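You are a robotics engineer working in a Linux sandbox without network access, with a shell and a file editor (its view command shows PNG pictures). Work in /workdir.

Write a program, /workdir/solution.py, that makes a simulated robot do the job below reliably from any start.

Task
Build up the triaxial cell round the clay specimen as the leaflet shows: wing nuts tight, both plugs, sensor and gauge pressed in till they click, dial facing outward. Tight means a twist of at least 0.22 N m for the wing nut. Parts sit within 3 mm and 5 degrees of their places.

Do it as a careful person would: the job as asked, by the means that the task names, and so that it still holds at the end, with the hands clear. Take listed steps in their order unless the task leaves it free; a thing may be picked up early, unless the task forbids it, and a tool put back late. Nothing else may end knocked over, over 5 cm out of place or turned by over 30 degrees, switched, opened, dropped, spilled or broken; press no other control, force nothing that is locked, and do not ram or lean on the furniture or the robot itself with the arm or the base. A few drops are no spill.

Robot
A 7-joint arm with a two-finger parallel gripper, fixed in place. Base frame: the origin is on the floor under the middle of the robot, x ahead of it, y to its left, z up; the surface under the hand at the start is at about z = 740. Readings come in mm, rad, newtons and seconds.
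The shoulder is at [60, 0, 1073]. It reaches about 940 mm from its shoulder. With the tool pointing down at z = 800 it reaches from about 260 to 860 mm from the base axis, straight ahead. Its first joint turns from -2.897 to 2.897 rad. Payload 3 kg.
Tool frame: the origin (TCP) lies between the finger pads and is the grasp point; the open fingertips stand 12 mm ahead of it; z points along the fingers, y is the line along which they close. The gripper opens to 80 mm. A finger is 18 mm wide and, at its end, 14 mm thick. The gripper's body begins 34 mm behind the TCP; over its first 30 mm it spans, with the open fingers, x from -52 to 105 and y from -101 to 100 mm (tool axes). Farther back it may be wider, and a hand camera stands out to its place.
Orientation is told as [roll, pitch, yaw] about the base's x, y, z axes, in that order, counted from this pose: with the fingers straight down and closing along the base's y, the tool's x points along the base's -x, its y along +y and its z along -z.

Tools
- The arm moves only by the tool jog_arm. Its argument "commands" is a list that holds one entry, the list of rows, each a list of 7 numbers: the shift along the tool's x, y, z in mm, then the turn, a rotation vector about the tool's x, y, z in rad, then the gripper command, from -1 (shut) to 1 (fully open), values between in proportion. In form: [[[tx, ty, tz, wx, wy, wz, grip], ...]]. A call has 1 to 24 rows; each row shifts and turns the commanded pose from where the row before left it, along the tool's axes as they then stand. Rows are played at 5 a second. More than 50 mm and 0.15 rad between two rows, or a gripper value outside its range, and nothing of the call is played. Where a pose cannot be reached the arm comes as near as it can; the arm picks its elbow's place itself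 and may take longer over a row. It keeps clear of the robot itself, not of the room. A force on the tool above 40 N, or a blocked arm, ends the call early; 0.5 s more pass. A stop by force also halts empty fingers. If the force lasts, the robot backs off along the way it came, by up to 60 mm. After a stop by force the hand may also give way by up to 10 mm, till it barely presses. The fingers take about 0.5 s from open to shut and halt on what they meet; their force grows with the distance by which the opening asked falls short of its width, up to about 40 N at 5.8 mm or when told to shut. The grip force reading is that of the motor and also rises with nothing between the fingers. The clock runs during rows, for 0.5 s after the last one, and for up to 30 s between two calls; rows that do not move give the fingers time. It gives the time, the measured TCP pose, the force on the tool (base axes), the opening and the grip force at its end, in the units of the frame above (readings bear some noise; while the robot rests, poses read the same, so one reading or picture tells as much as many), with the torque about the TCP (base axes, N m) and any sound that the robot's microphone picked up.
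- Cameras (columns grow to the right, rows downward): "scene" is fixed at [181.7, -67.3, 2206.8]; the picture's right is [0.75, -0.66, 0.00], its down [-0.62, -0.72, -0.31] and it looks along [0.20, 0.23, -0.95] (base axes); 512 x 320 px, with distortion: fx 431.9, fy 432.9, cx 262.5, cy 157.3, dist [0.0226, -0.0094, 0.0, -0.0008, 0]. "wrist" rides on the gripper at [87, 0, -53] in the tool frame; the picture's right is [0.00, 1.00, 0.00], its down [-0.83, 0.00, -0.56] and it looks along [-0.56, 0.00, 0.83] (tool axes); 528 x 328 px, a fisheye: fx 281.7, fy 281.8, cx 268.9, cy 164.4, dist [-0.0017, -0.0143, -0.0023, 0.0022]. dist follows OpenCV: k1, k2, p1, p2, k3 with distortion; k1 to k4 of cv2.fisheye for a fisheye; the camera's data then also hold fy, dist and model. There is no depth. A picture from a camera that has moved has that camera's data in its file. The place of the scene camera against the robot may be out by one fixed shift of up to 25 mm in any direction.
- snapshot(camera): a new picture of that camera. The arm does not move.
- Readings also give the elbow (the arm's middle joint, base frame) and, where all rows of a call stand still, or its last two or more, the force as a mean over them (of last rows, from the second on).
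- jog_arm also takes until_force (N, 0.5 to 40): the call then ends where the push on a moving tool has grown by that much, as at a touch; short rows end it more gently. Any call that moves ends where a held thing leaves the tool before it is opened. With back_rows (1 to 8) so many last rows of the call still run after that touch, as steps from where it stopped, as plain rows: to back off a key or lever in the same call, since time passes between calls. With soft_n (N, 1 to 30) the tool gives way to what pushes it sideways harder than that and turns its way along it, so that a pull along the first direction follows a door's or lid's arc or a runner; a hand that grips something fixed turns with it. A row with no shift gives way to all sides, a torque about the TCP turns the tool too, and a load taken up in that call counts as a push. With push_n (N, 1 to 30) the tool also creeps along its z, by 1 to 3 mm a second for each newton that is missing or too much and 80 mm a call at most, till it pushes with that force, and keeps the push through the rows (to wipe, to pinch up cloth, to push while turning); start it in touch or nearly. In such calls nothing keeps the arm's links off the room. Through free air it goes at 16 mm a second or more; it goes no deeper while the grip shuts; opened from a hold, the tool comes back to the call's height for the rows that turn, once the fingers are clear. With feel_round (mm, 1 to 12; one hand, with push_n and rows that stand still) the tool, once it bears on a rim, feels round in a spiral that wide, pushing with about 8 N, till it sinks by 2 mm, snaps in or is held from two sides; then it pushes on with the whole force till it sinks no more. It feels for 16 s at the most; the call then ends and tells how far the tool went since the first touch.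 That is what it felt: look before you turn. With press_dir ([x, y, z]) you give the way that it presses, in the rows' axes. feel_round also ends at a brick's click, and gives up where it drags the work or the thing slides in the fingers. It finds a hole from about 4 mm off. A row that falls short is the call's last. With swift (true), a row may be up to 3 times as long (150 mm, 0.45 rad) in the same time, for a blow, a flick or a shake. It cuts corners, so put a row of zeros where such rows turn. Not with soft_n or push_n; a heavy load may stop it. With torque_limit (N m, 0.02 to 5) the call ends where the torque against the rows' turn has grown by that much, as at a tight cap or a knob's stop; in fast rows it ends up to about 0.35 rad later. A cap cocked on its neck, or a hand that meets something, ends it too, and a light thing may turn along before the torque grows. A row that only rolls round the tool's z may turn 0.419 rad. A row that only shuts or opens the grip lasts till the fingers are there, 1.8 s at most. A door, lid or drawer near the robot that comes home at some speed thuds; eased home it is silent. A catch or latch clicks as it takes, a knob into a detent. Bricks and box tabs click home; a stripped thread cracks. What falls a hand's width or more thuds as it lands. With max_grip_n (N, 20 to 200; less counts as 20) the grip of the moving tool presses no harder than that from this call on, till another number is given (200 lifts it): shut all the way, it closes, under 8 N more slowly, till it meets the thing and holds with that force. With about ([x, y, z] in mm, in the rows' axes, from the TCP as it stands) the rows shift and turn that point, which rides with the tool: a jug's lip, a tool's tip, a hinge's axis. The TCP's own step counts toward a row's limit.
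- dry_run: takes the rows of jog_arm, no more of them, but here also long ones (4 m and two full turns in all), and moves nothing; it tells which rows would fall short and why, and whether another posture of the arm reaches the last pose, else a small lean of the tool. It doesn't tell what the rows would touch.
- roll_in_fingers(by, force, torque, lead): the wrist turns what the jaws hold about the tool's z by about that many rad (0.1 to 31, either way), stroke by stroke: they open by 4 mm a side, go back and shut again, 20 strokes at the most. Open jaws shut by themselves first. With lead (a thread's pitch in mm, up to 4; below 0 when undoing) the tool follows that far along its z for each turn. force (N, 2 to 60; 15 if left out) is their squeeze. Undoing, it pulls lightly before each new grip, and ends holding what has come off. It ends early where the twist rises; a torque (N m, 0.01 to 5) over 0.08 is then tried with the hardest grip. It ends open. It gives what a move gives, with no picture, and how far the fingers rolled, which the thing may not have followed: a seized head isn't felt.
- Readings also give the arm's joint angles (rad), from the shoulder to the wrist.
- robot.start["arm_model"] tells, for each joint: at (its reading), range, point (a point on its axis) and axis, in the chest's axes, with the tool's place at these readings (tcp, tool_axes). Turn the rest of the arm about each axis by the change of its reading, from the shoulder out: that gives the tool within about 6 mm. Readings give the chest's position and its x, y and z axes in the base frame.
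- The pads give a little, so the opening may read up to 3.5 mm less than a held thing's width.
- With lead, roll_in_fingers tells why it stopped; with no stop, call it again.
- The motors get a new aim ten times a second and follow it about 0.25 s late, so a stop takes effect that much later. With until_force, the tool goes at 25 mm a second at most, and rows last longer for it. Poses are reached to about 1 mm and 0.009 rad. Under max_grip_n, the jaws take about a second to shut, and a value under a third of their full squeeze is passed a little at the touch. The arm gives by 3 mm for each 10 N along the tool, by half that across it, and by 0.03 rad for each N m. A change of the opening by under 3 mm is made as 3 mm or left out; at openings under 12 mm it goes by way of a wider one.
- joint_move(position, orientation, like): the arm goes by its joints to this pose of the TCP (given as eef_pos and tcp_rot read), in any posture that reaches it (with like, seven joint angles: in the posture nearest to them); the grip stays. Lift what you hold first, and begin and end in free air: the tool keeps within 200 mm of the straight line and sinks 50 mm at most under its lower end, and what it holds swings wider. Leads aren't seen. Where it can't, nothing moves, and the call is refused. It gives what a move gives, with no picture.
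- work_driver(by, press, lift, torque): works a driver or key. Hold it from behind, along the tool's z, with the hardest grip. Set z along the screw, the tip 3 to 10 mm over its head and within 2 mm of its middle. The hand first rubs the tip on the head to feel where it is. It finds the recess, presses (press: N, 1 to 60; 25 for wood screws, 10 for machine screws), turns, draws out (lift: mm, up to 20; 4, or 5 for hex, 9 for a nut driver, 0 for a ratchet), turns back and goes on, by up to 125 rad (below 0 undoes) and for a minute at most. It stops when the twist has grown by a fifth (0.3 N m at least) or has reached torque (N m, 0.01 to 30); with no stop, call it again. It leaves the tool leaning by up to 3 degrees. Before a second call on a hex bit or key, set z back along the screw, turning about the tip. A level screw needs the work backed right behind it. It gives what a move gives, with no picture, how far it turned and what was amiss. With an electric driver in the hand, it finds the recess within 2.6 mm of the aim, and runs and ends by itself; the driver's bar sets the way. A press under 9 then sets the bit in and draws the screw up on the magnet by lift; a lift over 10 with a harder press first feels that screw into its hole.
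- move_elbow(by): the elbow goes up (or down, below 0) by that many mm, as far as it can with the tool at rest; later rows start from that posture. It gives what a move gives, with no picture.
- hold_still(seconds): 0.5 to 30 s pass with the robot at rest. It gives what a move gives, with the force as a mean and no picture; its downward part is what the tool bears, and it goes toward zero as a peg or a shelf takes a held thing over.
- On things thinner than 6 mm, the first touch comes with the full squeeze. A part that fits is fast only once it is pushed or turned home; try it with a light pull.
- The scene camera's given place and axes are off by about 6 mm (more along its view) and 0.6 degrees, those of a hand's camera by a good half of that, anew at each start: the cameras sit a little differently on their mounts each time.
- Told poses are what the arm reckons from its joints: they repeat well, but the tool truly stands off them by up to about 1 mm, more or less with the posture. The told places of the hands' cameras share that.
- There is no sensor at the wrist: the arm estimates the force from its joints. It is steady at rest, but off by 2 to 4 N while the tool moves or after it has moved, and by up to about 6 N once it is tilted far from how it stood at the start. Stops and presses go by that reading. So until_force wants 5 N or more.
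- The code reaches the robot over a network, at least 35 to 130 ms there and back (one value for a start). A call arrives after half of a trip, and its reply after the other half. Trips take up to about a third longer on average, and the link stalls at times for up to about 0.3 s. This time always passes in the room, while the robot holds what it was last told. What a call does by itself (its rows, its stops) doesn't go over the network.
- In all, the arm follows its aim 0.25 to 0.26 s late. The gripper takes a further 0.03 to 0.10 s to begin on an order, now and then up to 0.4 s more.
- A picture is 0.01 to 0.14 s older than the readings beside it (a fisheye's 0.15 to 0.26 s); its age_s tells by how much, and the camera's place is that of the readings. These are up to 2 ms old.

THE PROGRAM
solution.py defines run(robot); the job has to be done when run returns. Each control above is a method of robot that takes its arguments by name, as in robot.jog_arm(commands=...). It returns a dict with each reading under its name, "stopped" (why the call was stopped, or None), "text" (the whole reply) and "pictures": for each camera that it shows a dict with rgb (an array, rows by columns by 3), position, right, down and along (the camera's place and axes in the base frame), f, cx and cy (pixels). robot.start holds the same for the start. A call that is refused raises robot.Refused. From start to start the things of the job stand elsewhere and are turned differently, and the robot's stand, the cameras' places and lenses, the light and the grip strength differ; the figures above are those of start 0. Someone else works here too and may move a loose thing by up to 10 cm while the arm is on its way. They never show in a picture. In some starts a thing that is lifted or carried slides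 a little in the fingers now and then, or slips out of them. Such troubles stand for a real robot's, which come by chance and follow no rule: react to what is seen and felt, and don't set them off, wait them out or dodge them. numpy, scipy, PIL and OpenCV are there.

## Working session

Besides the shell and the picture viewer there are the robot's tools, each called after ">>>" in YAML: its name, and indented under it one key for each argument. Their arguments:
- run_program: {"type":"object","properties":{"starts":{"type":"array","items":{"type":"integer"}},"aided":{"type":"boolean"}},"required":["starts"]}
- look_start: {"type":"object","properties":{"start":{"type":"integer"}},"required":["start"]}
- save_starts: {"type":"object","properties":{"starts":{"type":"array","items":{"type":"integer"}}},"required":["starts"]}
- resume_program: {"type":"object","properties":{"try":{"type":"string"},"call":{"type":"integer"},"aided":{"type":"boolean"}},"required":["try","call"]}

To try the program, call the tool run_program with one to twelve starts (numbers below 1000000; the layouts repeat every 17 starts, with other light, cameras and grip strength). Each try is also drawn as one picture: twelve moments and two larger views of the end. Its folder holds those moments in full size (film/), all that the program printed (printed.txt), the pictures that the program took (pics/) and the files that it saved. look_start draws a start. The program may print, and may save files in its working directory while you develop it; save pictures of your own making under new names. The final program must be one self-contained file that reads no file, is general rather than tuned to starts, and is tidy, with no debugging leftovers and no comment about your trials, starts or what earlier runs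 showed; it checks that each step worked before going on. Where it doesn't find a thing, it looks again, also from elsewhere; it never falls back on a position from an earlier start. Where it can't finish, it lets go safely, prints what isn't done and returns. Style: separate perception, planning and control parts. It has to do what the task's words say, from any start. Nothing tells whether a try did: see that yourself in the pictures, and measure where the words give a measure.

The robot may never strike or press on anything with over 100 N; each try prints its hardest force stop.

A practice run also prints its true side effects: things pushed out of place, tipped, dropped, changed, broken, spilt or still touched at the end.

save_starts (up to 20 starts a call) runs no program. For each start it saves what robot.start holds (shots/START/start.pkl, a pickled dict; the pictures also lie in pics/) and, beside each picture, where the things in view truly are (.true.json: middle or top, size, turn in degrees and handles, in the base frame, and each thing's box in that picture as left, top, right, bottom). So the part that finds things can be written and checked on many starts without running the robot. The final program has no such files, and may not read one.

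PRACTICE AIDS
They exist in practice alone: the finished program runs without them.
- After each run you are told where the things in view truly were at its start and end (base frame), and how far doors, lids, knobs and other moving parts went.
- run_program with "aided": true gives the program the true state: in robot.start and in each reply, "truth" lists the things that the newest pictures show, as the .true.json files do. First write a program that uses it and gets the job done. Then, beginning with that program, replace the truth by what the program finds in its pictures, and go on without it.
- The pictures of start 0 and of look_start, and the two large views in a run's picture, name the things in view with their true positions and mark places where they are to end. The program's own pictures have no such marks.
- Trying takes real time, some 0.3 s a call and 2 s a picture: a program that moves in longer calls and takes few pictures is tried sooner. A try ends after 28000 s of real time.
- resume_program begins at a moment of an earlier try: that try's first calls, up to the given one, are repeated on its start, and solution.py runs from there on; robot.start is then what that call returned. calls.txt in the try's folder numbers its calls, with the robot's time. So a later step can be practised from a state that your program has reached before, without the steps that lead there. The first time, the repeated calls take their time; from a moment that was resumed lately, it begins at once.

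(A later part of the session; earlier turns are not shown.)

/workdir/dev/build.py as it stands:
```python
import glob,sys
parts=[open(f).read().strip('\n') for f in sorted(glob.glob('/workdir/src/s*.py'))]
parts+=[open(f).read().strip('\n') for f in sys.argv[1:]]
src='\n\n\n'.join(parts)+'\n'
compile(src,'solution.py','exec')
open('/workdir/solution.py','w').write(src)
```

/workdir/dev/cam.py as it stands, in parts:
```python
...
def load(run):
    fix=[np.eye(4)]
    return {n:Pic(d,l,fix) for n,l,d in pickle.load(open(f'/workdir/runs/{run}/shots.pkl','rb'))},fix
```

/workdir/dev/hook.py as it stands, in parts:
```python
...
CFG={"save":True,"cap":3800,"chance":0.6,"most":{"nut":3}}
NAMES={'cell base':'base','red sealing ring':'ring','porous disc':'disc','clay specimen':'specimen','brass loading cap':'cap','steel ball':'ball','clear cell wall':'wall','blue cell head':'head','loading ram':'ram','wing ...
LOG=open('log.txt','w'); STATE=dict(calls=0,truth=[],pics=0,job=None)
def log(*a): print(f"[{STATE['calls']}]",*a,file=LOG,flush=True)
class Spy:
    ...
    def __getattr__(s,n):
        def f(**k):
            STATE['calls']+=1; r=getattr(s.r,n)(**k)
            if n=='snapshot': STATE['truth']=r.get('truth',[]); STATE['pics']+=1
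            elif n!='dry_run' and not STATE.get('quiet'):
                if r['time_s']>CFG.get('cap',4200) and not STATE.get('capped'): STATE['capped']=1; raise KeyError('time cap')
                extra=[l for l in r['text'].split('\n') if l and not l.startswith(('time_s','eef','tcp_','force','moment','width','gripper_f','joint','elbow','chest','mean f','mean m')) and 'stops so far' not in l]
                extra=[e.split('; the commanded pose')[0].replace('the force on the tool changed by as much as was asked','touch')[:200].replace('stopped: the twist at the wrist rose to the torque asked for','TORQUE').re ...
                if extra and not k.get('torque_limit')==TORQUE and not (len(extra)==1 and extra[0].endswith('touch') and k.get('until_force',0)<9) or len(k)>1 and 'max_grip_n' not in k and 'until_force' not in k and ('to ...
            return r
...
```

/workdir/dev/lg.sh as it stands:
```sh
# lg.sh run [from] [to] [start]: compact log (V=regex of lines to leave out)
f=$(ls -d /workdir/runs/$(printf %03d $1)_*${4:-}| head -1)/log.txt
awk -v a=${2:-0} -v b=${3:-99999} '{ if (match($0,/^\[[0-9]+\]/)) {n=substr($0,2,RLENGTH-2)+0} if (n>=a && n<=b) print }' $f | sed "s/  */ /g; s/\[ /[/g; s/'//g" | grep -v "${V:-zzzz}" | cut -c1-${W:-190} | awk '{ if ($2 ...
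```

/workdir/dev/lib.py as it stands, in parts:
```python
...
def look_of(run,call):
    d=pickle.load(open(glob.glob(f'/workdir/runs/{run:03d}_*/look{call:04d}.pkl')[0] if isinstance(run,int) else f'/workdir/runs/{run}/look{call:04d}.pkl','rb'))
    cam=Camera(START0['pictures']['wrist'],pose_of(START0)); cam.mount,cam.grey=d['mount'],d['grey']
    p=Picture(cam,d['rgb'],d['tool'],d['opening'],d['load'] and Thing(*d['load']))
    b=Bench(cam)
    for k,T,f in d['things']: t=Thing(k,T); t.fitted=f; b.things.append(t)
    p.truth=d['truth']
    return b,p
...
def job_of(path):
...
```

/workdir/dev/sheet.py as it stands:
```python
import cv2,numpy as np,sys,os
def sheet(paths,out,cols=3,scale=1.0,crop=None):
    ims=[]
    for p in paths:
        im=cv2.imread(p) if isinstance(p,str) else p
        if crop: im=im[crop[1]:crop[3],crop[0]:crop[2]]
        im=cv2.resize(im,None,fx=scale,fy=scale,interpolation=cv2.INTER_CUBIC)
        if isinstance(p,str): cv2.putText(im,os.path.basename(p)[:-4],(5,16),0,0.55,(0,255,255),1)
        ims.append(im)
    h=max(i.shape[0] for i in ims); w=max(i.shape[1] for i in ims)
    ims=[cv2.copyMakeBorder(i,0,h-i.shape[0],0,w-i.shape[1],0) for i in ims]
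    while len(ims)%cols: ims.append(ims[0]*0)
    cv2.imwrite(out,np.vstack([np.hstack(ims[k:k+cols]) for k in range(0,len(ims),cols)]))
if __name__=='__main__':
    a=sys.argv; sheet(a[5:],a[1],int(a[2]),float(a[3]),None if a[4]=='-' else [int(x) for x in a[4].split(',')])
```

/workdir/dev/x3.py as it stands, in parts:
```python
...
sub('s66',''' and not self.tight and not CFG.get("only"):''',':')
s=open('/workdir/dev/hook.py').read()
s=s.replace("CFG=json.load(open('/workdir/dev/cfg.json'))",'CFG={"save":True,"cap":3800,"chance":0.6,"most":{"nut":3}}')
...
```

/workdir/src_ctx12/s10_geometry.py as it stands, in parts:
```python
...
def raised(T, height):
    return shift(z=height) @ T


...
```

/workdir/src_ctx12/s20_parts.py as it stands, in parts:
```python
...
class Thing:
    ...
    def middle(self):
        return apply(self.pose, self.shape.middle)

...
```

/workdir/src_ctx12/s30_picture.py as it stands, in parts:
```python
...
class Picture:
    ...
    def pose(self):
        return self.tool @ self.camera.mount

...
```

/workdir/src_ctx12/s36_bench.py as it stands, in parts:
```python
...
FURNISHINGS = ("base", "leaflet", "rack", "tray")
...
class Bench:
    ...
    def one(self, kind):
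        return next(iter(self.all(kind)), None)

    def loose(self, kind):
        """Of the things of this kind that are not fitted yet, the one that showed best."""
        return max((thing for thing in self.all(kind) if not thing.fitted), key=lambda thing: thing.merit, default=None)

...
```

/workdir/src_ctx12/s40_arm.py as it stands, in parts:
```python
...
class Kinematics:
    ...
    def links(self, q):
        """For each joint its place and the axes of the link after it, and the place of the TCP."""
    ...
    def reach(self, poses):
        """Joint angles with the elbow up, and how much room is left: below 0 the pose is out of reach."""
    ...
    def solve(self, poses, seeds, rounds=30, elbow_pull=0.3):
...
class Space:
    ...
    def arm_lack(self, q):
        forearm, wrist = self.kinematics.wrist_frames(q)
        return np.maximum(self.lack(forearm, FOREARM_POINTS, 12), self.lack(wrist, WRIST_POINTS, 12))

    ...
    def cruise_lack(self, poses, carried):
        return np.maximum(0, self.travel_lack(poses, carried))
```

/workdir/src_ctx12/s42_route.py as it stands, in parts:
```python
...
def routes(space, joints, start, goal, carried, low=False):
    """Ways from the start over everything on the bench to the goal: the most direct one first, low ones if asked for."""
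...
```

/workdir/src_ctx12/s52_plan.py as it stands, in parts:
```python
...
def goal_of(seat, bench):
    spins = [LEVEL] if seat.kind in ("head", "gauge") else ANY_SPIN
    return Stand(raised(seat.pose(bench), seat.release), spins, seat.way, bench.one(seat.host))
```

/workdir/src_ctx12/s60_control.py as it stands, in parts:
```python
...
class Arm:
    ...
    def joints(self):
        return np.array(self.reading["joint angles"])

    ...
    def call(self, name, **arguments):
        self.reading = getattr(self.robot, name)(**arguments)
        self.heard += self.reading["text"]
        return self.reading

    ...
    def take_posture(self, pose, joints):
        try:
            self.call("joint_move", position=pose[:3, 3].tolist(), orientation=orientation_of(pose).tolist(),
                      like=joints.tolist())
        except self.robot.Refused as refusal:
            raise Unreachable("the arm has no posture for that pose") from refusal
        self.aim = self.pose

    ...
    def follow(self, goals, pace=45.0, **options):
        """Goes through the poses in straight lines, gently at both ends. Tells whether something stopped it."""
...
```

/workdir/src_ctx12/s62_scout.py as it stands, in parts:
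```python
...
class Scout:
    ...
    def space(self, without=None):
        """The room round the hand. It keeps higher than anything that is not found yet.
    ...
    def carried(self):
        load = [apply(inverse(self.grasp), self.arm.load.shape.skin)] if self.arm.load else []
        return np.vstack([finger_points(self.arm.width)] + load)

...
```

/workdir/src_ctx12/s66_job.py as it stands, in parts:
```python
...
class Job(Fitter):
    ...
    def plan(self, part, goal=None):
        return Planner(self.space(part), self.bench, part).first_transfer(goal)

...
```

```bash
cd /workdir; N=30 W=200 bash dev/lg.sh 41 1290 1353 86 | cut -c1-200; grep -l "leant\|hardest press" runs/*/log.txt; cat src/s25_hand.py; cat dev/show.py
```

```text
[1290] in hand red plug 
[1290] confirm head 0.38 moved [-0.2 4.4 0. ] 0.004 TB [1.4 -5.5 0.5] t0 y-47
[1293] in hand red plug 
[1293] confirm base 0.35 moved [-0.1 -3.1 0. ] 0.013 TB [1.1 -2.3 0.7] t0 y-46
[1296] jog_ until_force=10.0 [561.2 281.9 806.5] F [3.0, -2.7, 0.7] w 18.7 [stopped in row 6: touch] | L11.2 [0.5-0.6]
[1299] jog_ until_force=10.0 [562. 282.8 807.4] F [2.9, -1.7, -0.5] w 18.7 [stopped in row 3: touch] | L12.1 [0.5-0.2]
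[1302] jog_ until_force=10.0 [560.4 282.8 806.9] F [-0.4, -2.5, 1.1] w 18.7 [stopped in row 4: touch] | L11.6 [-0.3-0.7]
[1305] jog_ until_force=10.0 [560.2 282.6 806.4] F [0.2, -3.7, 1.5] w 18.5 [stopped in row 3: touch] | L11.1 [0.4-0.4]
[1308] jog_ until_force=10.0 [560.2 281.9 797.4] F [1.8, -1.5, 1.7] w 18.5 [stopped in row 9: touch] | L2.1 [0.4-0.1]
[1309] jog_ until_force=16.0 [560.2 281.8 797.4] F [1.4, -2.1, 0.9] w 18.5 [stopped in row 6: touch]
[1310] jog_ until_force=26.0 [560.4 281.5 796. ] F [3.8, -4.4, 1.5] w 18.5 [heard: snap, stopped in row 8: touch]
[1312] SITS True [0. 0. 0.]
[1312] CHECKPOINT red plug t 2190.2 cpu 316
[1312] PICK gauge [462.3 234.1 751. ] cost 45 tilt 30 30 -> set None w 50.0 True 61.0
[1317] confirm gauge 0.32 moved [-0.6 1.2 0. ] 0.0 TB [0.3 -1.3 -0. ] t90 y-177
[1320] confirm gauge 0.48 moved [-0.6 -0.1 0. ] 0.013 TB [0.4 -1.2 -0. ] t90 y-177 | L0.3 [0.10.1]
[1326] picked True 49.4
[1330] in hand gauge TB [0.8 -0.5 0.8] t90 y59
[1333] in hand gauge TB [0.9 -0.1 0.6] t90 y59 | L-0.6 [-0.10.2]
[1337] PICK gauge [540. 135. 751.] cost 31 tilt 50 40 -> slide rack w 50.0 True 61.0
[1342] confirm gauge 0.34 moved [0.7 0.9 0. ] 0.014 TB [0.6 -0.4 -0. ] t90 y59
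[1345] confirm gauge 0.48 moved [-0.2 -0.1 0. ] 0.003 TB [0.7 -0.4 -0. ] t90 y59 | L0.0 [-0.30.8]
[1351] picked True 49.1
[1353] jog_ [740. 115. 840.2] F [0.4, -0.5, -1.7] w 49.1 [the forearm leant on something, up to 43 N, hardest press of base, trunk or arm so far: 41 N, stopped in row 21: the arm was blocked (forearm 
[1353] TROUBLE place the arm did not arrive
[1353] PUT BACK
runs/034_start64/log.txt
runs/037_start61/log.txt
runs/038_start1003/log.txt
runs/041_start86/log.txt
# ============================================================================
# The hand: its poses and its bulk, in the tool's frame
# ============================================================================

FINGERS_DOWN = frame(axes=np.diag([-1.0, 1.0, -1.0]))
TIP_AHEAD = 12.2
ALONGSIDE = frame(axes=np.array([[0.0, 1.0, 0.0], [0.0, 0.0, 1.0], [1.0, 0.0, 0.0]]))
FINGER_SOLIDS = [block((-9, 9), (0, 14.3), (-6.3, TIP_AHEAD)),
                 Prism([(7.5, -6), (17.5, -22), (25.5, -22), (14.5, -6)], -10.5, 10.5, ACROSS),
                 block((-10.5, 10.5), (17, 26), (-35, -22))]
FINGER_OUTLINE = [block((-9, 9), (0, 14.3), (-6.3, 9.4))] + FINGER_SOLIDS[1:]
HAND_SOLIDS = [Prism([(-34, -21), (-34, 21), (-95, 32), (-135, 32), (-135, -32), (-95, -32)], -104, 104, ALONGSIDE),
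               block((-53, -25), (-18, 18), (-97, -56)),
               Prism([(-61, 91), (-82, 107), (-118, 30), (-106, 30)], -15, 15, ALONGSIDE),
               Prism([(-50, 97), (-76, 114), (-97, 91), (-97, 70), (-63, 72)], -16, 16, ALONGSIDE),
               block((-37, 37), (-91, 0), (-162, -116)),
               Rod(46, -297, -116)]
WRIST_SOLIDS = [Rod(48, -125, 62, ON_ITS_BACK), block((-88, 0), (-46, 46), (-46, 54))]
FOREARM_SOLIDS = [block((-46, 46), (20, 120), (-260, 0)), Rod(68, -420, -200)]


def tool_pose(place, yaw, lean=0.0, roll=0.0):
    """Fingers down, the camera on the side away from the heading yaw; lean tips the fingers toward that heading."""
    return frame(place) @ turn_z(yaw) @ turn_x(roll) @ turn_y(-lean) @ FINGERS_DOWN


def pose_of(reading):
    return frame(reading["eef_pos"], Rotation.from_euler("xyz", reading["tcp_rot"]).as_matrix()) @ FINGERS_DOWN


def orientation_of(pose):
    return Rotation.from_matrix((pose @ FINGERS_DOWN)[:3, :3]).as_euler("xyz")


def cloud(solids, spacing):
    return np.vstack([solid.skin(spacing) for solid in solids])


def finger_points(opening):
    one = FINGER_POINTS + (0, opening / 2, 0)
    return np.vstack([one, one * (1, -1, 1)])


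FINGER_POINTS, HAND_POINTS = cloud(FINGER_SOLIDS, 4.5), cloud(HAND_SOLIDS, 12.0)
FOREARM_POINTS, WRIST_POINTS = cloud(FOREARM_SOLIDS, 28.0), cloud(WRIST_SOLIDS, 20.0)
exec(open('/workdir/dev/lib.py').read())
# show.py run call call ... : whole pictures
run=sys.argv[1]; run=int(run) if run.isdigit() else run
ims=[label(np.ascontiguousarray(look_of(run,int(c))[1].rgb[:,:,::-1]),c) for c in sys.argv[2:]]
grid(ims,2 if len(ims)>1 else 1)
```

View /workdir/runs/041_start86/film.png

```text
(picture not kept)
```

```bash
cd /workdir; for r in 034_start64 037_start61 038_start1003; do grep -m1 -B3 "leant\|hardest press" runs/$r/log.txt | cut -c1-330; done; sed -n 70,100p dev/lib.py; sed -n 1335,1362p runs/041_start86/calls.txt | tr '\n' ';'; ls runs/041_start86/pics | tail -3; ls runs/041_start86/pics | wc -l; cat runs/041_start86/pics/$(ls runs/041_start86/pics | grep json | tail -1) | head -c 600
```

```text
[1]    hold seconds=0.5 [ 438.3  192.7 1127.6] F [0.0, 0.1, 3.7] w 35.0 ['hardest press of base, trunk or arm so far: 39 N']
[1765] confirm red plug False 0.06 moved [0. 0. 0.] 0.0 
[1765] TROUBLE pick the red plug is not where it was
[1766] SEEK red plug
[1957]    jog_ [ 801.  -175.9  903.4] F [2.9, -1.1, 0.0] w 79.9 ['the forearm leant on something, up to 14 N']
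[1135] found [691.8 298.  749.6] 0.4148238107838807 TB [ 0.2 -2.  -0.6] t90 y-52
[1135] LEVEL [691.8 298.  749.6] [-0.3  0.9  0.1]
[1139]    join [684.6 292.5 907.7] F [1.4, -1.1, -0.3] w 79.4 []
[1143]    jog_ until_force=5.0 [685.5 292.  765.3] F [0.8, -1.1, -0.5] w 27.7 ['the forearm leant on something, up to 5 N', 'stopped in row 11: touch']
    for k,T,f in d['things']: t=Thing(k,T); t.fitted=f; b.things.append(t)
    p.truth=d['truth']
    return b,p
def grid(ims,cols,path='/workdir/dev/out.png'):
    h,w=max(i.shape[0] for i in ims),max(i.shape[1] for i in ims)
    G=np.zeros((h*((len(ims)+cols-1)//cols),w*cols,3),np.uint8)
    for k,i in enumerate(ims): G[k//cols*h:k//cols*h+i.shape[0],k%cols*w:k%cols*w+i.shape[1]]=i
    cv2.imwrite(path,G)
def job_of(path):
    d=pickle.load(open('/workdir/runs/'+path,'rb'))
    class R: start=START0
    job=Job(R); job.arm.aim=d['aim']
    b=job.bench; vars(b.camera).update(d['cam']); vars(job.kinematics).update(d['kin']); b.traces=d['last'] or []
    for x in d['things']: t=Thing(x['kind'],x['pose']); vars(t).update(x); b.things.append(t)
    b.footprint=[Thing(*x) for x in d['foot']]
    for seat,k in zip(job.seats,d['seats']): seat.part=None if k is None else b.things[k]
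    return job
1335 2224.8 s jog_arm;1336 2226.0 s jog_arm;1337 2228.0 s jog_arm;1338 2233.1 s jog_arm;1339 2233.3 s dry_run;1340 2236.9 s jog_arm;1341 2237.9 s hold_still;1342 2238.0 s snapshot;1343 2240.4 s jog_arm;1344 2241.5 s hold_still;1345 2241.5 s snapshot;1346 2243.8 s jog_arm;1347 2245.2 s jog_arm;1348 2246.3 s jog_arm;1349 2248.3 s jog_arm;1350 2249.7 s jog_arm;1351 2251.2 s jog_arm;1352 2251.5 s dry_run;1353 2256.9 s jog_arm;1354 2257.7 s jog_arm;1355 2257.9 s dry_run;1356 2262.2 s jog_arm;1357 2263.3 s hold_still;1358 2263.4 s snapshot;1359 2264.9 s jog_arm;1360 2266.0 s hold_still;1361 2266.0 s snapshot;1362 2267.1 s jog_arm;979_wrist.png
983_wrist.json
983_wrist.png
376
{"position": [748.0, 356.1, 1024.4], "right": [-0.5732, -0.8195, -0.004], "down": [-0.6795, 0.4726, 0.5612], "along": [-0.458, 0.3243, -0.8276], "f": 281.7, "cx": 268.9, "cy": 164.4, "fy": 281.8, "dist": [-0.0017, -0.0143, -0.0023, 0.0022], "model": "fisheye", "age_s": 0.201}
```

```bash
cd /workdir; cat > dev/t86.py <<'E'
exec(open('/workdir/dev/lib.py').read())
job=job_of('041_start86/cp1312.pkl'); b,p=look_of('041_start86',1345)
g=job.bench.loose('gauge'); g.pose=b.one('gauge').pose
print([(t.kind,t.middle.round()) for t in job.bench.things if t.kind in FURNISHINGS])
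seat=[s for s in job.seats if s.kind=='gauge'][0]
tr=job.plan(g,goal_of(seat,job.bench)); kin=job.kinematics
a,e=tr.start@tr.hold.pose,tr.end@tr.hold.pose
print(a,p.tool,e,sep='\n'); print(kin.reach([a,e]))
job.arm.load,job.grasp=g,tr.hold.pose; job.arm.reading=dict(job.arm.reading,width=49)
sp=job.space(); a2=raised(a,sp.cruise_lack([a],job.carried())[0]); e2=raised(e,sp.cruise_lack([e],job.carried())[0])
q0=kin.reach([a2])[0][0]
for r in routes(sp,q0,a2,e2,job.carried(),True):
    q=q0; out=[]
    for P in r:
        q=kin.solve([P],q,12,0.0)[0][0]; pl=kin.links(q[None])[0]
        out.append(np.r_[P[:3,3],P[:3,2],q,sp.arm_lack(q[None]),pl[3][0],pl[5][0]])
    np.set_printoptions(linewidth=220); print(np.array(out)[::3].round(1)); break
E
python3 dev/t86.py; grep -n -A12 '"leaflet"' src/s20_parts.py | head -50
```

```text
[('base', array([584., 390., 836.])), ('leaflet', array([999., 437., 871.])), ('rack', array([753., 154., 752.])), ('tray', array([218., 470., 748.]))]
[[ -0.55   0.51  -0.66 552.9 ]
 [  0.33   0.86   0.39 127.95]
 [  0.77  -0.    -0.64 755.58]
 [  0.     0.     0.     1.  ]]
[[ -0.55   0.51  -0.66 552.6 ]
 [  0.33   0.86   0.39 128.2 ]
 [  0.77   0.    -0.64 785.5 ]
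 [  0.     0.     0.     1.  ]]
[[ -0.66   0.5    0.56 745.66]
 [  0.38   0.87  -0.32 160.01]
 [ -0.64   0.    -0.77 806.  ]
 [  0.     0.     0.     1.  ]]
(array([[ 0.08,  0.83,  0.  ,  1.73,  0.47,  1.38,  0.34],
       [ 1.04,  1.03, -0.79,  1.87,  0.22,  0.1 ,  0.97]]), array([0.86, 0.64]))
[[ 552.9  128.   798.6   -0.7    0.4   -0.6    0.1    0.7    0.     1.8    0.5    1.4    0.4 -144.5  332.2   22.2 1252.3  627.7   47.1  994.8]
 [ 569.8  109.8  804.6   -0.6    0.2   -0.8    0.2    0.7   -0.1    1.8    0.4    1.3    0.5 -175.1  316.4   39.6 1271.6  617.    64.7 1019.9]
 [ 594.4   91.8  814.2   -0.4    0.    -0.9    0.3    0.6   -0.1    1.9    0.2    1.1    0.7 -196.   302.2   55.3 1285.2  606.8   80.7 1038.6]
 [ 626.1   79.9  824.    -0.3   -0.1   -1.     0.4    0.6   -0.2    1.9    0.1    1.     0.8 -211.3  292.1   71.  1291.8  597.9   95.8 1046.6]
 [ 662.5   79.6  831.4   -0.1   -0.3   -1.     0.5    0.6   -0.3    1.9   -0.1    0.8    1.  -219.8  286.9   89.2 1290.6  590.5  110.5 1042.3]
 [ 699.2   95.   836.     0.2   -0.3   -0.9    0.6    0.6   -0.4    1.9   -0.3    0.6    1.1 -195.3  285.1  113.5 1280.8  585.1  125.3 1027.5]
 [ 730.6  128.2  837.5    0.4   -0.4   -0.8    0.8    0.7   -0.6    1.9   -0.4    0.3    1.3 -158.4  282.7  148.9 1260.1  581.8  141.5 1005.7]
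 [ 745.7  160.   837.     0.6   -0.3   -0.8    0.9    0.8   -0.7    1.9   -0.5    0.2    1.5 -132.9  276.7  181.2 1237.2  580.2  154.5  989.3]]
121:    "leaflet": leaflet_shape(),
122-}
123-
124-
125-class Thing:
126-    """One thing on the bench: its believed pose, the last pictures of it, and the tool poses that failed on it."""
127-
128-    def __init__(self, kind, pose):
129-        self.kind, self.shape, self.pose = kind, SHAPES[kind], pose
130-        self.merit, self.fitted, self.racked, self.views, self.shunned = 0.0, False, False, [], []
131-
132-    @property
133-    def middle(self):
```

```bash
cd /workdir; python3 - <<'E'
s=open('/workdir/dev/hook.py').read()
s=s.replace("            if n=='snapshot': STATE","            if n in('jog_arm','joint_move'): pickle.dump((STATE['calls'],n,k.get('commands',[0])[0],r['eef_pos'],r['tcp_rot'],r['joint angles'],r['stopped']),JOINTS); JOINTS.flush()\n            if n=='snapshot': STATE")
s=s.replace("LOG=open(","JOINTS=open('joints.pkl','wb'); LOG=open(")
open('/workdir/dev/hook.py','w').write(s)
E
cat > dev/e42.py <<'E'
CFG['resume']='041_start86/cp1312.pkl'
def scene(job,name):
    r=job.arm.robot.snapshot(camera='scene'); cv2.imwrite(name+'.png',r['pictures']['scene']['rgb'][:,:,::-1])
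def experiment(job):
    CFG['cap']=9000
    arm=job.arm; arm.aim=arm.pose; arm.opening=0.0; kin=job.kinematics
    print('q',np.round(arm.joints,2).tolist(),arm.pose[:3,3],arm.width)
    g=job.bench.loose('gauge'); d=pickle.load(open('/workdir/runs/041_start86/look1345.pkl','rb'))
    g.pose=[T for k,T,f in d['things'] if k=='gauge'][0]
    seat=[s for s in job.seats if s.kind=='gauge'][0]; tr=job.plan(g,goal_of(seat,job.bench))
    arm.load,job.grasp=g,tr.hold.pose; e=tr.end@tr.hold.pose; sp=job.space(); e2=raised(e,sp.cruise_lack([e],job.carried())[0])
    route=next(routes(sp,arm.joints,arm.aim,e2,job.carried(),True)); q=arm.joints
    np.set_printoptions(precision=2)
    for k in range(0,len(route),3):
        for P in route[k:k+3]: q=kin.solve([P],q,12,0.0)[0][0]
        st=arm.follow(route[k:k+3]); print(arm.pose[:3,3].round(),arm.joints,q,sp.arm_lack(arm.joints[None]).round(),arm.reading['elbow'],'leant' in arm.reading['text'])
        if 'leant' in arm.reading['text'] or st: break
    scene(job,'scene'); arm.load=None; job.withdraw=lambda:None
E
python3 dev/build.py dev/hook.py dev/e42.py
```

```text
(no output)
```

>>> resume_program:
  try: "041_start86"
  call: 1351
  aided: true

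```text
start 86: the program ran to its end; ended at 2272 s after 10 calls; force stops 0; side effects: cell gauge is still touched; cell nut is still touched; picture: runs/042_start86/film.png
truly, at the start (base frame, mm): cell base middle [585.0, 388.0, 837.0], turned -46.0 degrees; red sealing ring middle [256.0, 430.0, 759.0], turned -46.0 degrees; porous disc middle [141.0, 500.0, 760.0], turned -46.0 degrees; clay specimen middle [799.0, 8.0, 778.0], turned 127.0 degrees; porous disc middle [193.0, 549.0, 760.0], turned -46.0 degrees; brass loading cap middle [599.0, 140.0, 750.0], turned -41.0 degrees; clear cell wall middle [415.0, 505.0, 812.0], turned -53.0 degrees; blue cell head middle [446.0, 680.0, 763.0], turned -140.0 degrees; loading ram middle [834.0, -61.0, 778.0], turned -92.0 degrees; wing nut middle [554.0, 88.0, 749.0], turned 138.0 degrees; wing nut middle [899.0, -44.0, 749.0], turned 83.0 degrees; wing nut middle [703.0, -10.0, 749.0], turned -159.0 degrees; wing nut middle [521.0, 222.0, 749.0], turned -115.0 degrees; yellow vent plug middle [734.0, -57.0, 748.0], turned 26.0 degrees; blue pressure sensor middle [699.0, 291.0, 751.0], turned 81.0 degrees; pressure gauge middle [462.0, 234.0, 751.0], turned -177.0 degrees
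truly, at the end (base frame, mm): cell base middle [585.0, 391.0, 837.0], turned -46.0 degrees; red sealing ring middle [603.0, 409.0, 764.0], turned -93.0 degrees; clear cell wall middle [604.0, 409.0, 839.0], turned -85.0 degrees; blue cell head middle [603.0, 409.0, 929.0], turned -47.0 degrees; loading ram middle [603.0, 409.0, 947.0], turned -27.0 degrees; wing nut middle [605.0, 484.0, 936.0], turned -134.0 degrees; wing nut middle [602.0, 334.0, 936.0], turned -147.0 degrees; wing nut middle [528.0, 411.0, 936.0], turned 61.0 degrees; wing nut middle [678.0, 407.0, 936.0], turned -6.0 degrees; yellow vent plug middle [576.0, 384.0, 929.0], turned -134.0 degrees; blue pressure sensor middle [699.0, 291.0, 751.0], turned 81.0 degrees; pressure gauge middle [748.0, 126.0, 827.0], turned 57.0 degrees; drilled parts block middle [753.0, 152.0, 752.0], turned -45.0 degrees; ball holder middle [670.0, 111.0, 748.0], turned -45.0 degrees; leaflet middle [967.0, 396.0, 873.0], turned -40.0 degrees
q [0.64, 0.88, -0.66, 1.72, 0.86, 1.66, 0.12] [552.4 128.7 798.5] 49.1
[563. 111. 803.] [ 0.71  0.87 -0.72  1.74  0.78  1.57  0.2 ] [ 0.72  0.87 -0.73  1.75  0.79  1.57  0.2 ] [-160.] [307.8, 142.9, 1230.1] False
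[586.  87. 810.] [ 0.83  0.87 -0.83  1.78  0.71  1.42  0.3 ] [ 0.83  0.87 -0.83  1.78  0.71  1.42  0.3 ] [-180.] [292.1, 164.1, 1233.2] False
[614.  70. 819.] [ 0.94  0.91 -0.93  1.8   0.66  1.26  0.38] [ 0.93  0.89 -0.92  1.8   0.65  1.26  0.39] [-196.] [277.9, 186.9, 1229.1] False
[646.  62. 828.] [ 1.02  0.95 -0.99  1.82  0.62  1.08  0.46] [ 1.02  0.94 -0.98  1.82  0.62  1.08  0.46] [-192.] [266.1, 206.1, 1220.8] False
[679.  67. 833.] [ 1.1   1.02 -1.04  1.83  0.64  0.9   0.51] [ 1.09  1.   -1.02  1.84  0.62  0.89  0.52] [-170.] [255.1, 227.0, 1203.9] False
[708.  85. 836.] [ 1.15  1.07 -1.04  1.85  0.67  0.68  0.55] [ 1.15  1.06 -1.04  1.85  0.65  0.68  0.56] [-48.] [246.1, 242.9, 1188.1] False
[731. 117. 837.] [ 1.19  1.11 -1.02  1.85  0.71  0.46  0.57] [ 1.19  1.11 -1.01  1.85  0.71  0.46  0.57] [18.] [238.1, 255.1, 1173.0] False
[744. 130. 841.] [ 1.19  1.12 -0.98  1.85  0.74  0.31  0.56] [ 1.2   1.13 -0.95  1.85  0.78  0.22  0.54] [41.] [238.0, 257.0, 1168.0] True
undone ['gauge'] calls 1322 pics 1 cpu 8 mb 146 t 2272.4
```

```bash
cd /workdir
cat > dev/e42.py <<'E'
CFG['resume']='041_start86/cp1312.pkl'
def experiment(job):
    CFG['cap']=9000
    arm=job.arm; arm.aim=arm.pose; arm.opening=0.0; kin=job.kinematics
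    np.set_printoptions(precision=2)
    def say(n): print(n,arm.pose[:3,3].round(1),arm.joints,arm.reading['elbow'],arm.reading['time_s'],arm.width,[l for l in arm.reading['text'].split('\n') if 'lbow' in l][1:])
    say('start'); print(kin.reach([arm.pose]),kin.links(kin.reach([arm.pose])[0])[0][3])
    for by in (10,100,100,-30,300):
        try: arm.call('move_elbow',by=by); say(by)
        except arm.robot.Refused as e: print(by,e)
    q=arm.joints
    for k in range(3):
        q=kin.solve([arm.aim],q+[0,0,-0.3,0,0,0,0],6,0.0)[0][0]; print('like',q)
        arm.take_posture(arm.aim,q); say('jm')
    arm.load=None; job.withdraw=lambda:None
E
python3 dev/build.py dev/hook.py dev/e42.py
```

```text
(no output)
```

>>> resume_program:
  try: "041_start86"
  call: 1351
  aided: true

```text
start 86: the program ran to its end; ended at 2262 s after 9 calls; force stops 0; side effects: cell gauge is still touched; picture: runs/043_start86/film.png
truly, at the start (base frame, mm): cell base middle [585.0, 388.0, 837.0], turned -46.0 degrees; red sealing ring middle [256.0, 430.0, 759.0], turned -46.0 degrees; porous disc middle [141.0, 500.0, 760.0], turned -46.0 degrees; clay specimen middle [799.0, 8.0, 778.0], turned 127.0 degrees; porous disc middle [193.0, 549.0, 760.0], turned -46.0 degrees; brass loading cap middle [599.0, 140.0, 750.0], turned -41.0 degrees; clear cell wall middle [415.0, 505.0, 812.0], turned -53.0 degrees; blue cell head middle [446.0, 680.0, 763.0], turned -140.0 degrees; loading ram middle [834.0, -61.0, 778.0], turned -92.0 degrees; wing nut middle [554.0, 88.0, 749.0], turned 138.0 degrees; wing nut middle [899.0, -44.0, 749.0], turned 83.0 degrees; wing nut middle [703.0, -10.0, 749.0], turned -159.0 degrees; wing nut middle [521.0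, 222.0, 749.0], turned -115.0 degrees; yellow vent plug middle [734.0, -57.0, 748.0], turned 26.0 degrees; blue pressure sensor middle [699.0, 291.0, 751.0], turned 81.0 degrees; pressure gauge middle [462.0, 234.0, 751.0], turned -177.0 degrees
truly, at the end (base frame, mm): cell base middle [585.0, 388.0, 837.0], turned -46.0 degrees; red sealing ring middle [603.0, 406.0, 764.0], turned -93.0 degrees; clay specimen middle [604.0, 407.0, 835.0], turned -141.0 degrees; porous disc middle [604.0, 406.0, 793.0], turned -18.0 degrees; clear cell wall middle [605.0, 406.0, 839.0], turned -85.0 degrees; blue cell head middle [604.0, 406.0, 929.0], turned -47.0 degrees; loading ram middle [603.0, 406.0, 947.0], turned -33.0 degrees; wing nut middle [605.0, 481.0, 936.0], turned -134.0 degrees; wing nut middle [602.0, 331.0, 936.0], turned -146.0 degrees; wing nut middle [529.0, 408.0, 936.0], turned 61.0 degrees; wing nut middle [679.0, 405.0, 936.0], turned -5.0 degrees; yellow vent plug middle [577.0, 381.0, 929.0], turned -134.0 degrees; blue pressure sensor middle [699.0, 291.0, 751.0], turned 81.0 degrees; pressure gauge middle [540.0, 135.0, 793.0], turned 59.0 degrees; red blanking plug middle [558.0, 286.0, 785.0], turned -33.0 degrees; drilled parts block middle [753.0, 152.0, 752.0], turned -45.0 degrees
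start [552.4 128.7 798.5] [ 0.64  0.88 -0.66  1.72  0.86  1.66  0.12] [319.1, 130.8, 1223.1] 2252.3 49.1 []
(array([[0.08, 0.73, 0.  , 1.77, 0.47, 1.42, 0.36]]), array([0.96])) [[ 331.73   22.39 1253.07]]
10 [552.4 128.7 798.6] [ 0.62  0.87 -0.63  1.73  0.83  1.64  0.13] [320.2, 125.0, 1226.0] 2253.2 49.1 []
100 [552.6 128.4 798.6] [ 0.12  0.73 -0.04  1.76  0.49  1.44  0.35] [331.2, 29.1, 1252.0] 2254.8 49.1 []
100 [552.4 128.6 798.5] [ 0.12  0.73 -0.04  1.76  0.49  1.44  0.35] [331.2, 29.1, 1252.0] 2255.7 49.1 []
-30 [552.3 128.7 798.6] [ 0.61  0.86 -0.62  1.73  0.83  1.64  0.14] [320.1, 122.9, 1226.9] 2257.2 49.1 []
300 [552.8 128.2 798.9] [ 0.12  0.73 -0.04  1.76  0.49  1.44  0.34] [331.1, 30.1, 1252.0] 2258.7 49.1 []
like [ 0.24  0.74 -0.17  1.76  0.57  1.47  0.29]
jm [552.4 128.4 798.7] [ 0.22  0.74 -0.15  1.76  0.55  1.47  0.3 ] [330.1, 47.0, 1251.0] 2259.7 49.1 []
like [ 0.35  0.76 -0.31  1.75  0.64  1.52  0.25]
jm [552.2 128.6 798.5] [ 0.34  0.76 -0.29  1.75  0.63  1.51  0.25] [327.0, 68.9, 1246.8] 2260.7 49.1 []
like [ 0.46  0.8  -0.43  1.74  0.71  1.56  0.2 ]
jm [552.3 128.5 798.4] [ 0.42  0.78 -0.39  1.74  0.69  1.54  0.22] [326.1, 85.0, 1243.0] 2261.6 49.1 []
undone ['gauge'] calls 1321 pics 0 cpu 2 mb 95 t 2261.6
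```

```bash
cd /workdir; cat > dev/t90.py <<'E'
exec(open('/workdir/dev/lib.py').read())
job=job_of('041_start90/cp1580.pkl')
g=job.bench.loose('sensor')
seat=[s for s in job.seats if s.kind=='sensor'][0]
tr=job.plan(g,goal_of(seat,job.bench)); kin=job.kinematics
a,e=tr.start@tr.hold.pose,tr.end@tr.hold.pose
print(kin.low,kin.high); print(kin.reach([a,e]))
job.arm.load,job.grasp=g,tr.hold.pose; job.arm.reading=dict(job.arm.reading,width=21)
sp=job.space(); a2=raised(a,sp.cruise_lack([a],job.carried())[0]); e2=raised(e,sp.cruise_lack([e],job.carried())[0])
q0=kin.reach([a2])[0][0]; print(kin.reach([a2,e2]),e2)
for r in routes(sp,q0,a2,e2,job.carried(),True):
    q=q0; out=[]
    for P in r:
        q,room=kin.solve([P],q,6,0.0); q=q[0]
        out.append(np.r_[P[:3,3],P[:3,2],q,room,sp.arm_lack(q[None])])
    np.set_printoptions(linewidth=220); print(np.array(out)[::-len(r)//4][::-1].round(2),np.array(out)[:,-2].min())
E
python3 dev/t90.py | head -60; grep -h -B8 "no way there" runs/039*/log.txt | grep -E "PICK|no way"
```

```text
[-2.86 -1.73 -2.86  0.1  -2.86 -0.58 -3.65] [2.86 1.73 2.86 3.04 2.86 3.12 2.08]
(array([[-0.01,  1.1 , -0.  ,  1.16, -0.35,  1.51, -0.43],
       [ 2.08,  1.03, -1.08,  2.41, -0.09,  0.1 ,  1.69]]), array([0.56, 0.34]))
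(array([[-0.01,  1.01, -0.  ,  1.2 , -0.35,  1.55, -0.45],
       [ 1.02,  0.15,  0.  ,  2.05,  0.  ,  0.95,  1.32]]), array([ 0.6, -1. ])) [[ -0.61   0.3    0.73 456.14]
 [  0.19   0.95  -0.23 359.96]
 [ -0.77   0.    -0.64 867.91]
 [  0.     0.     0.     1.  ]]
[1103] PICK vent plug [361.9 157.  748. ] cost 31 tilt 30 60 -> press head w 16.0 True 27.0
[1121] TROUBLE place there is no way there
```

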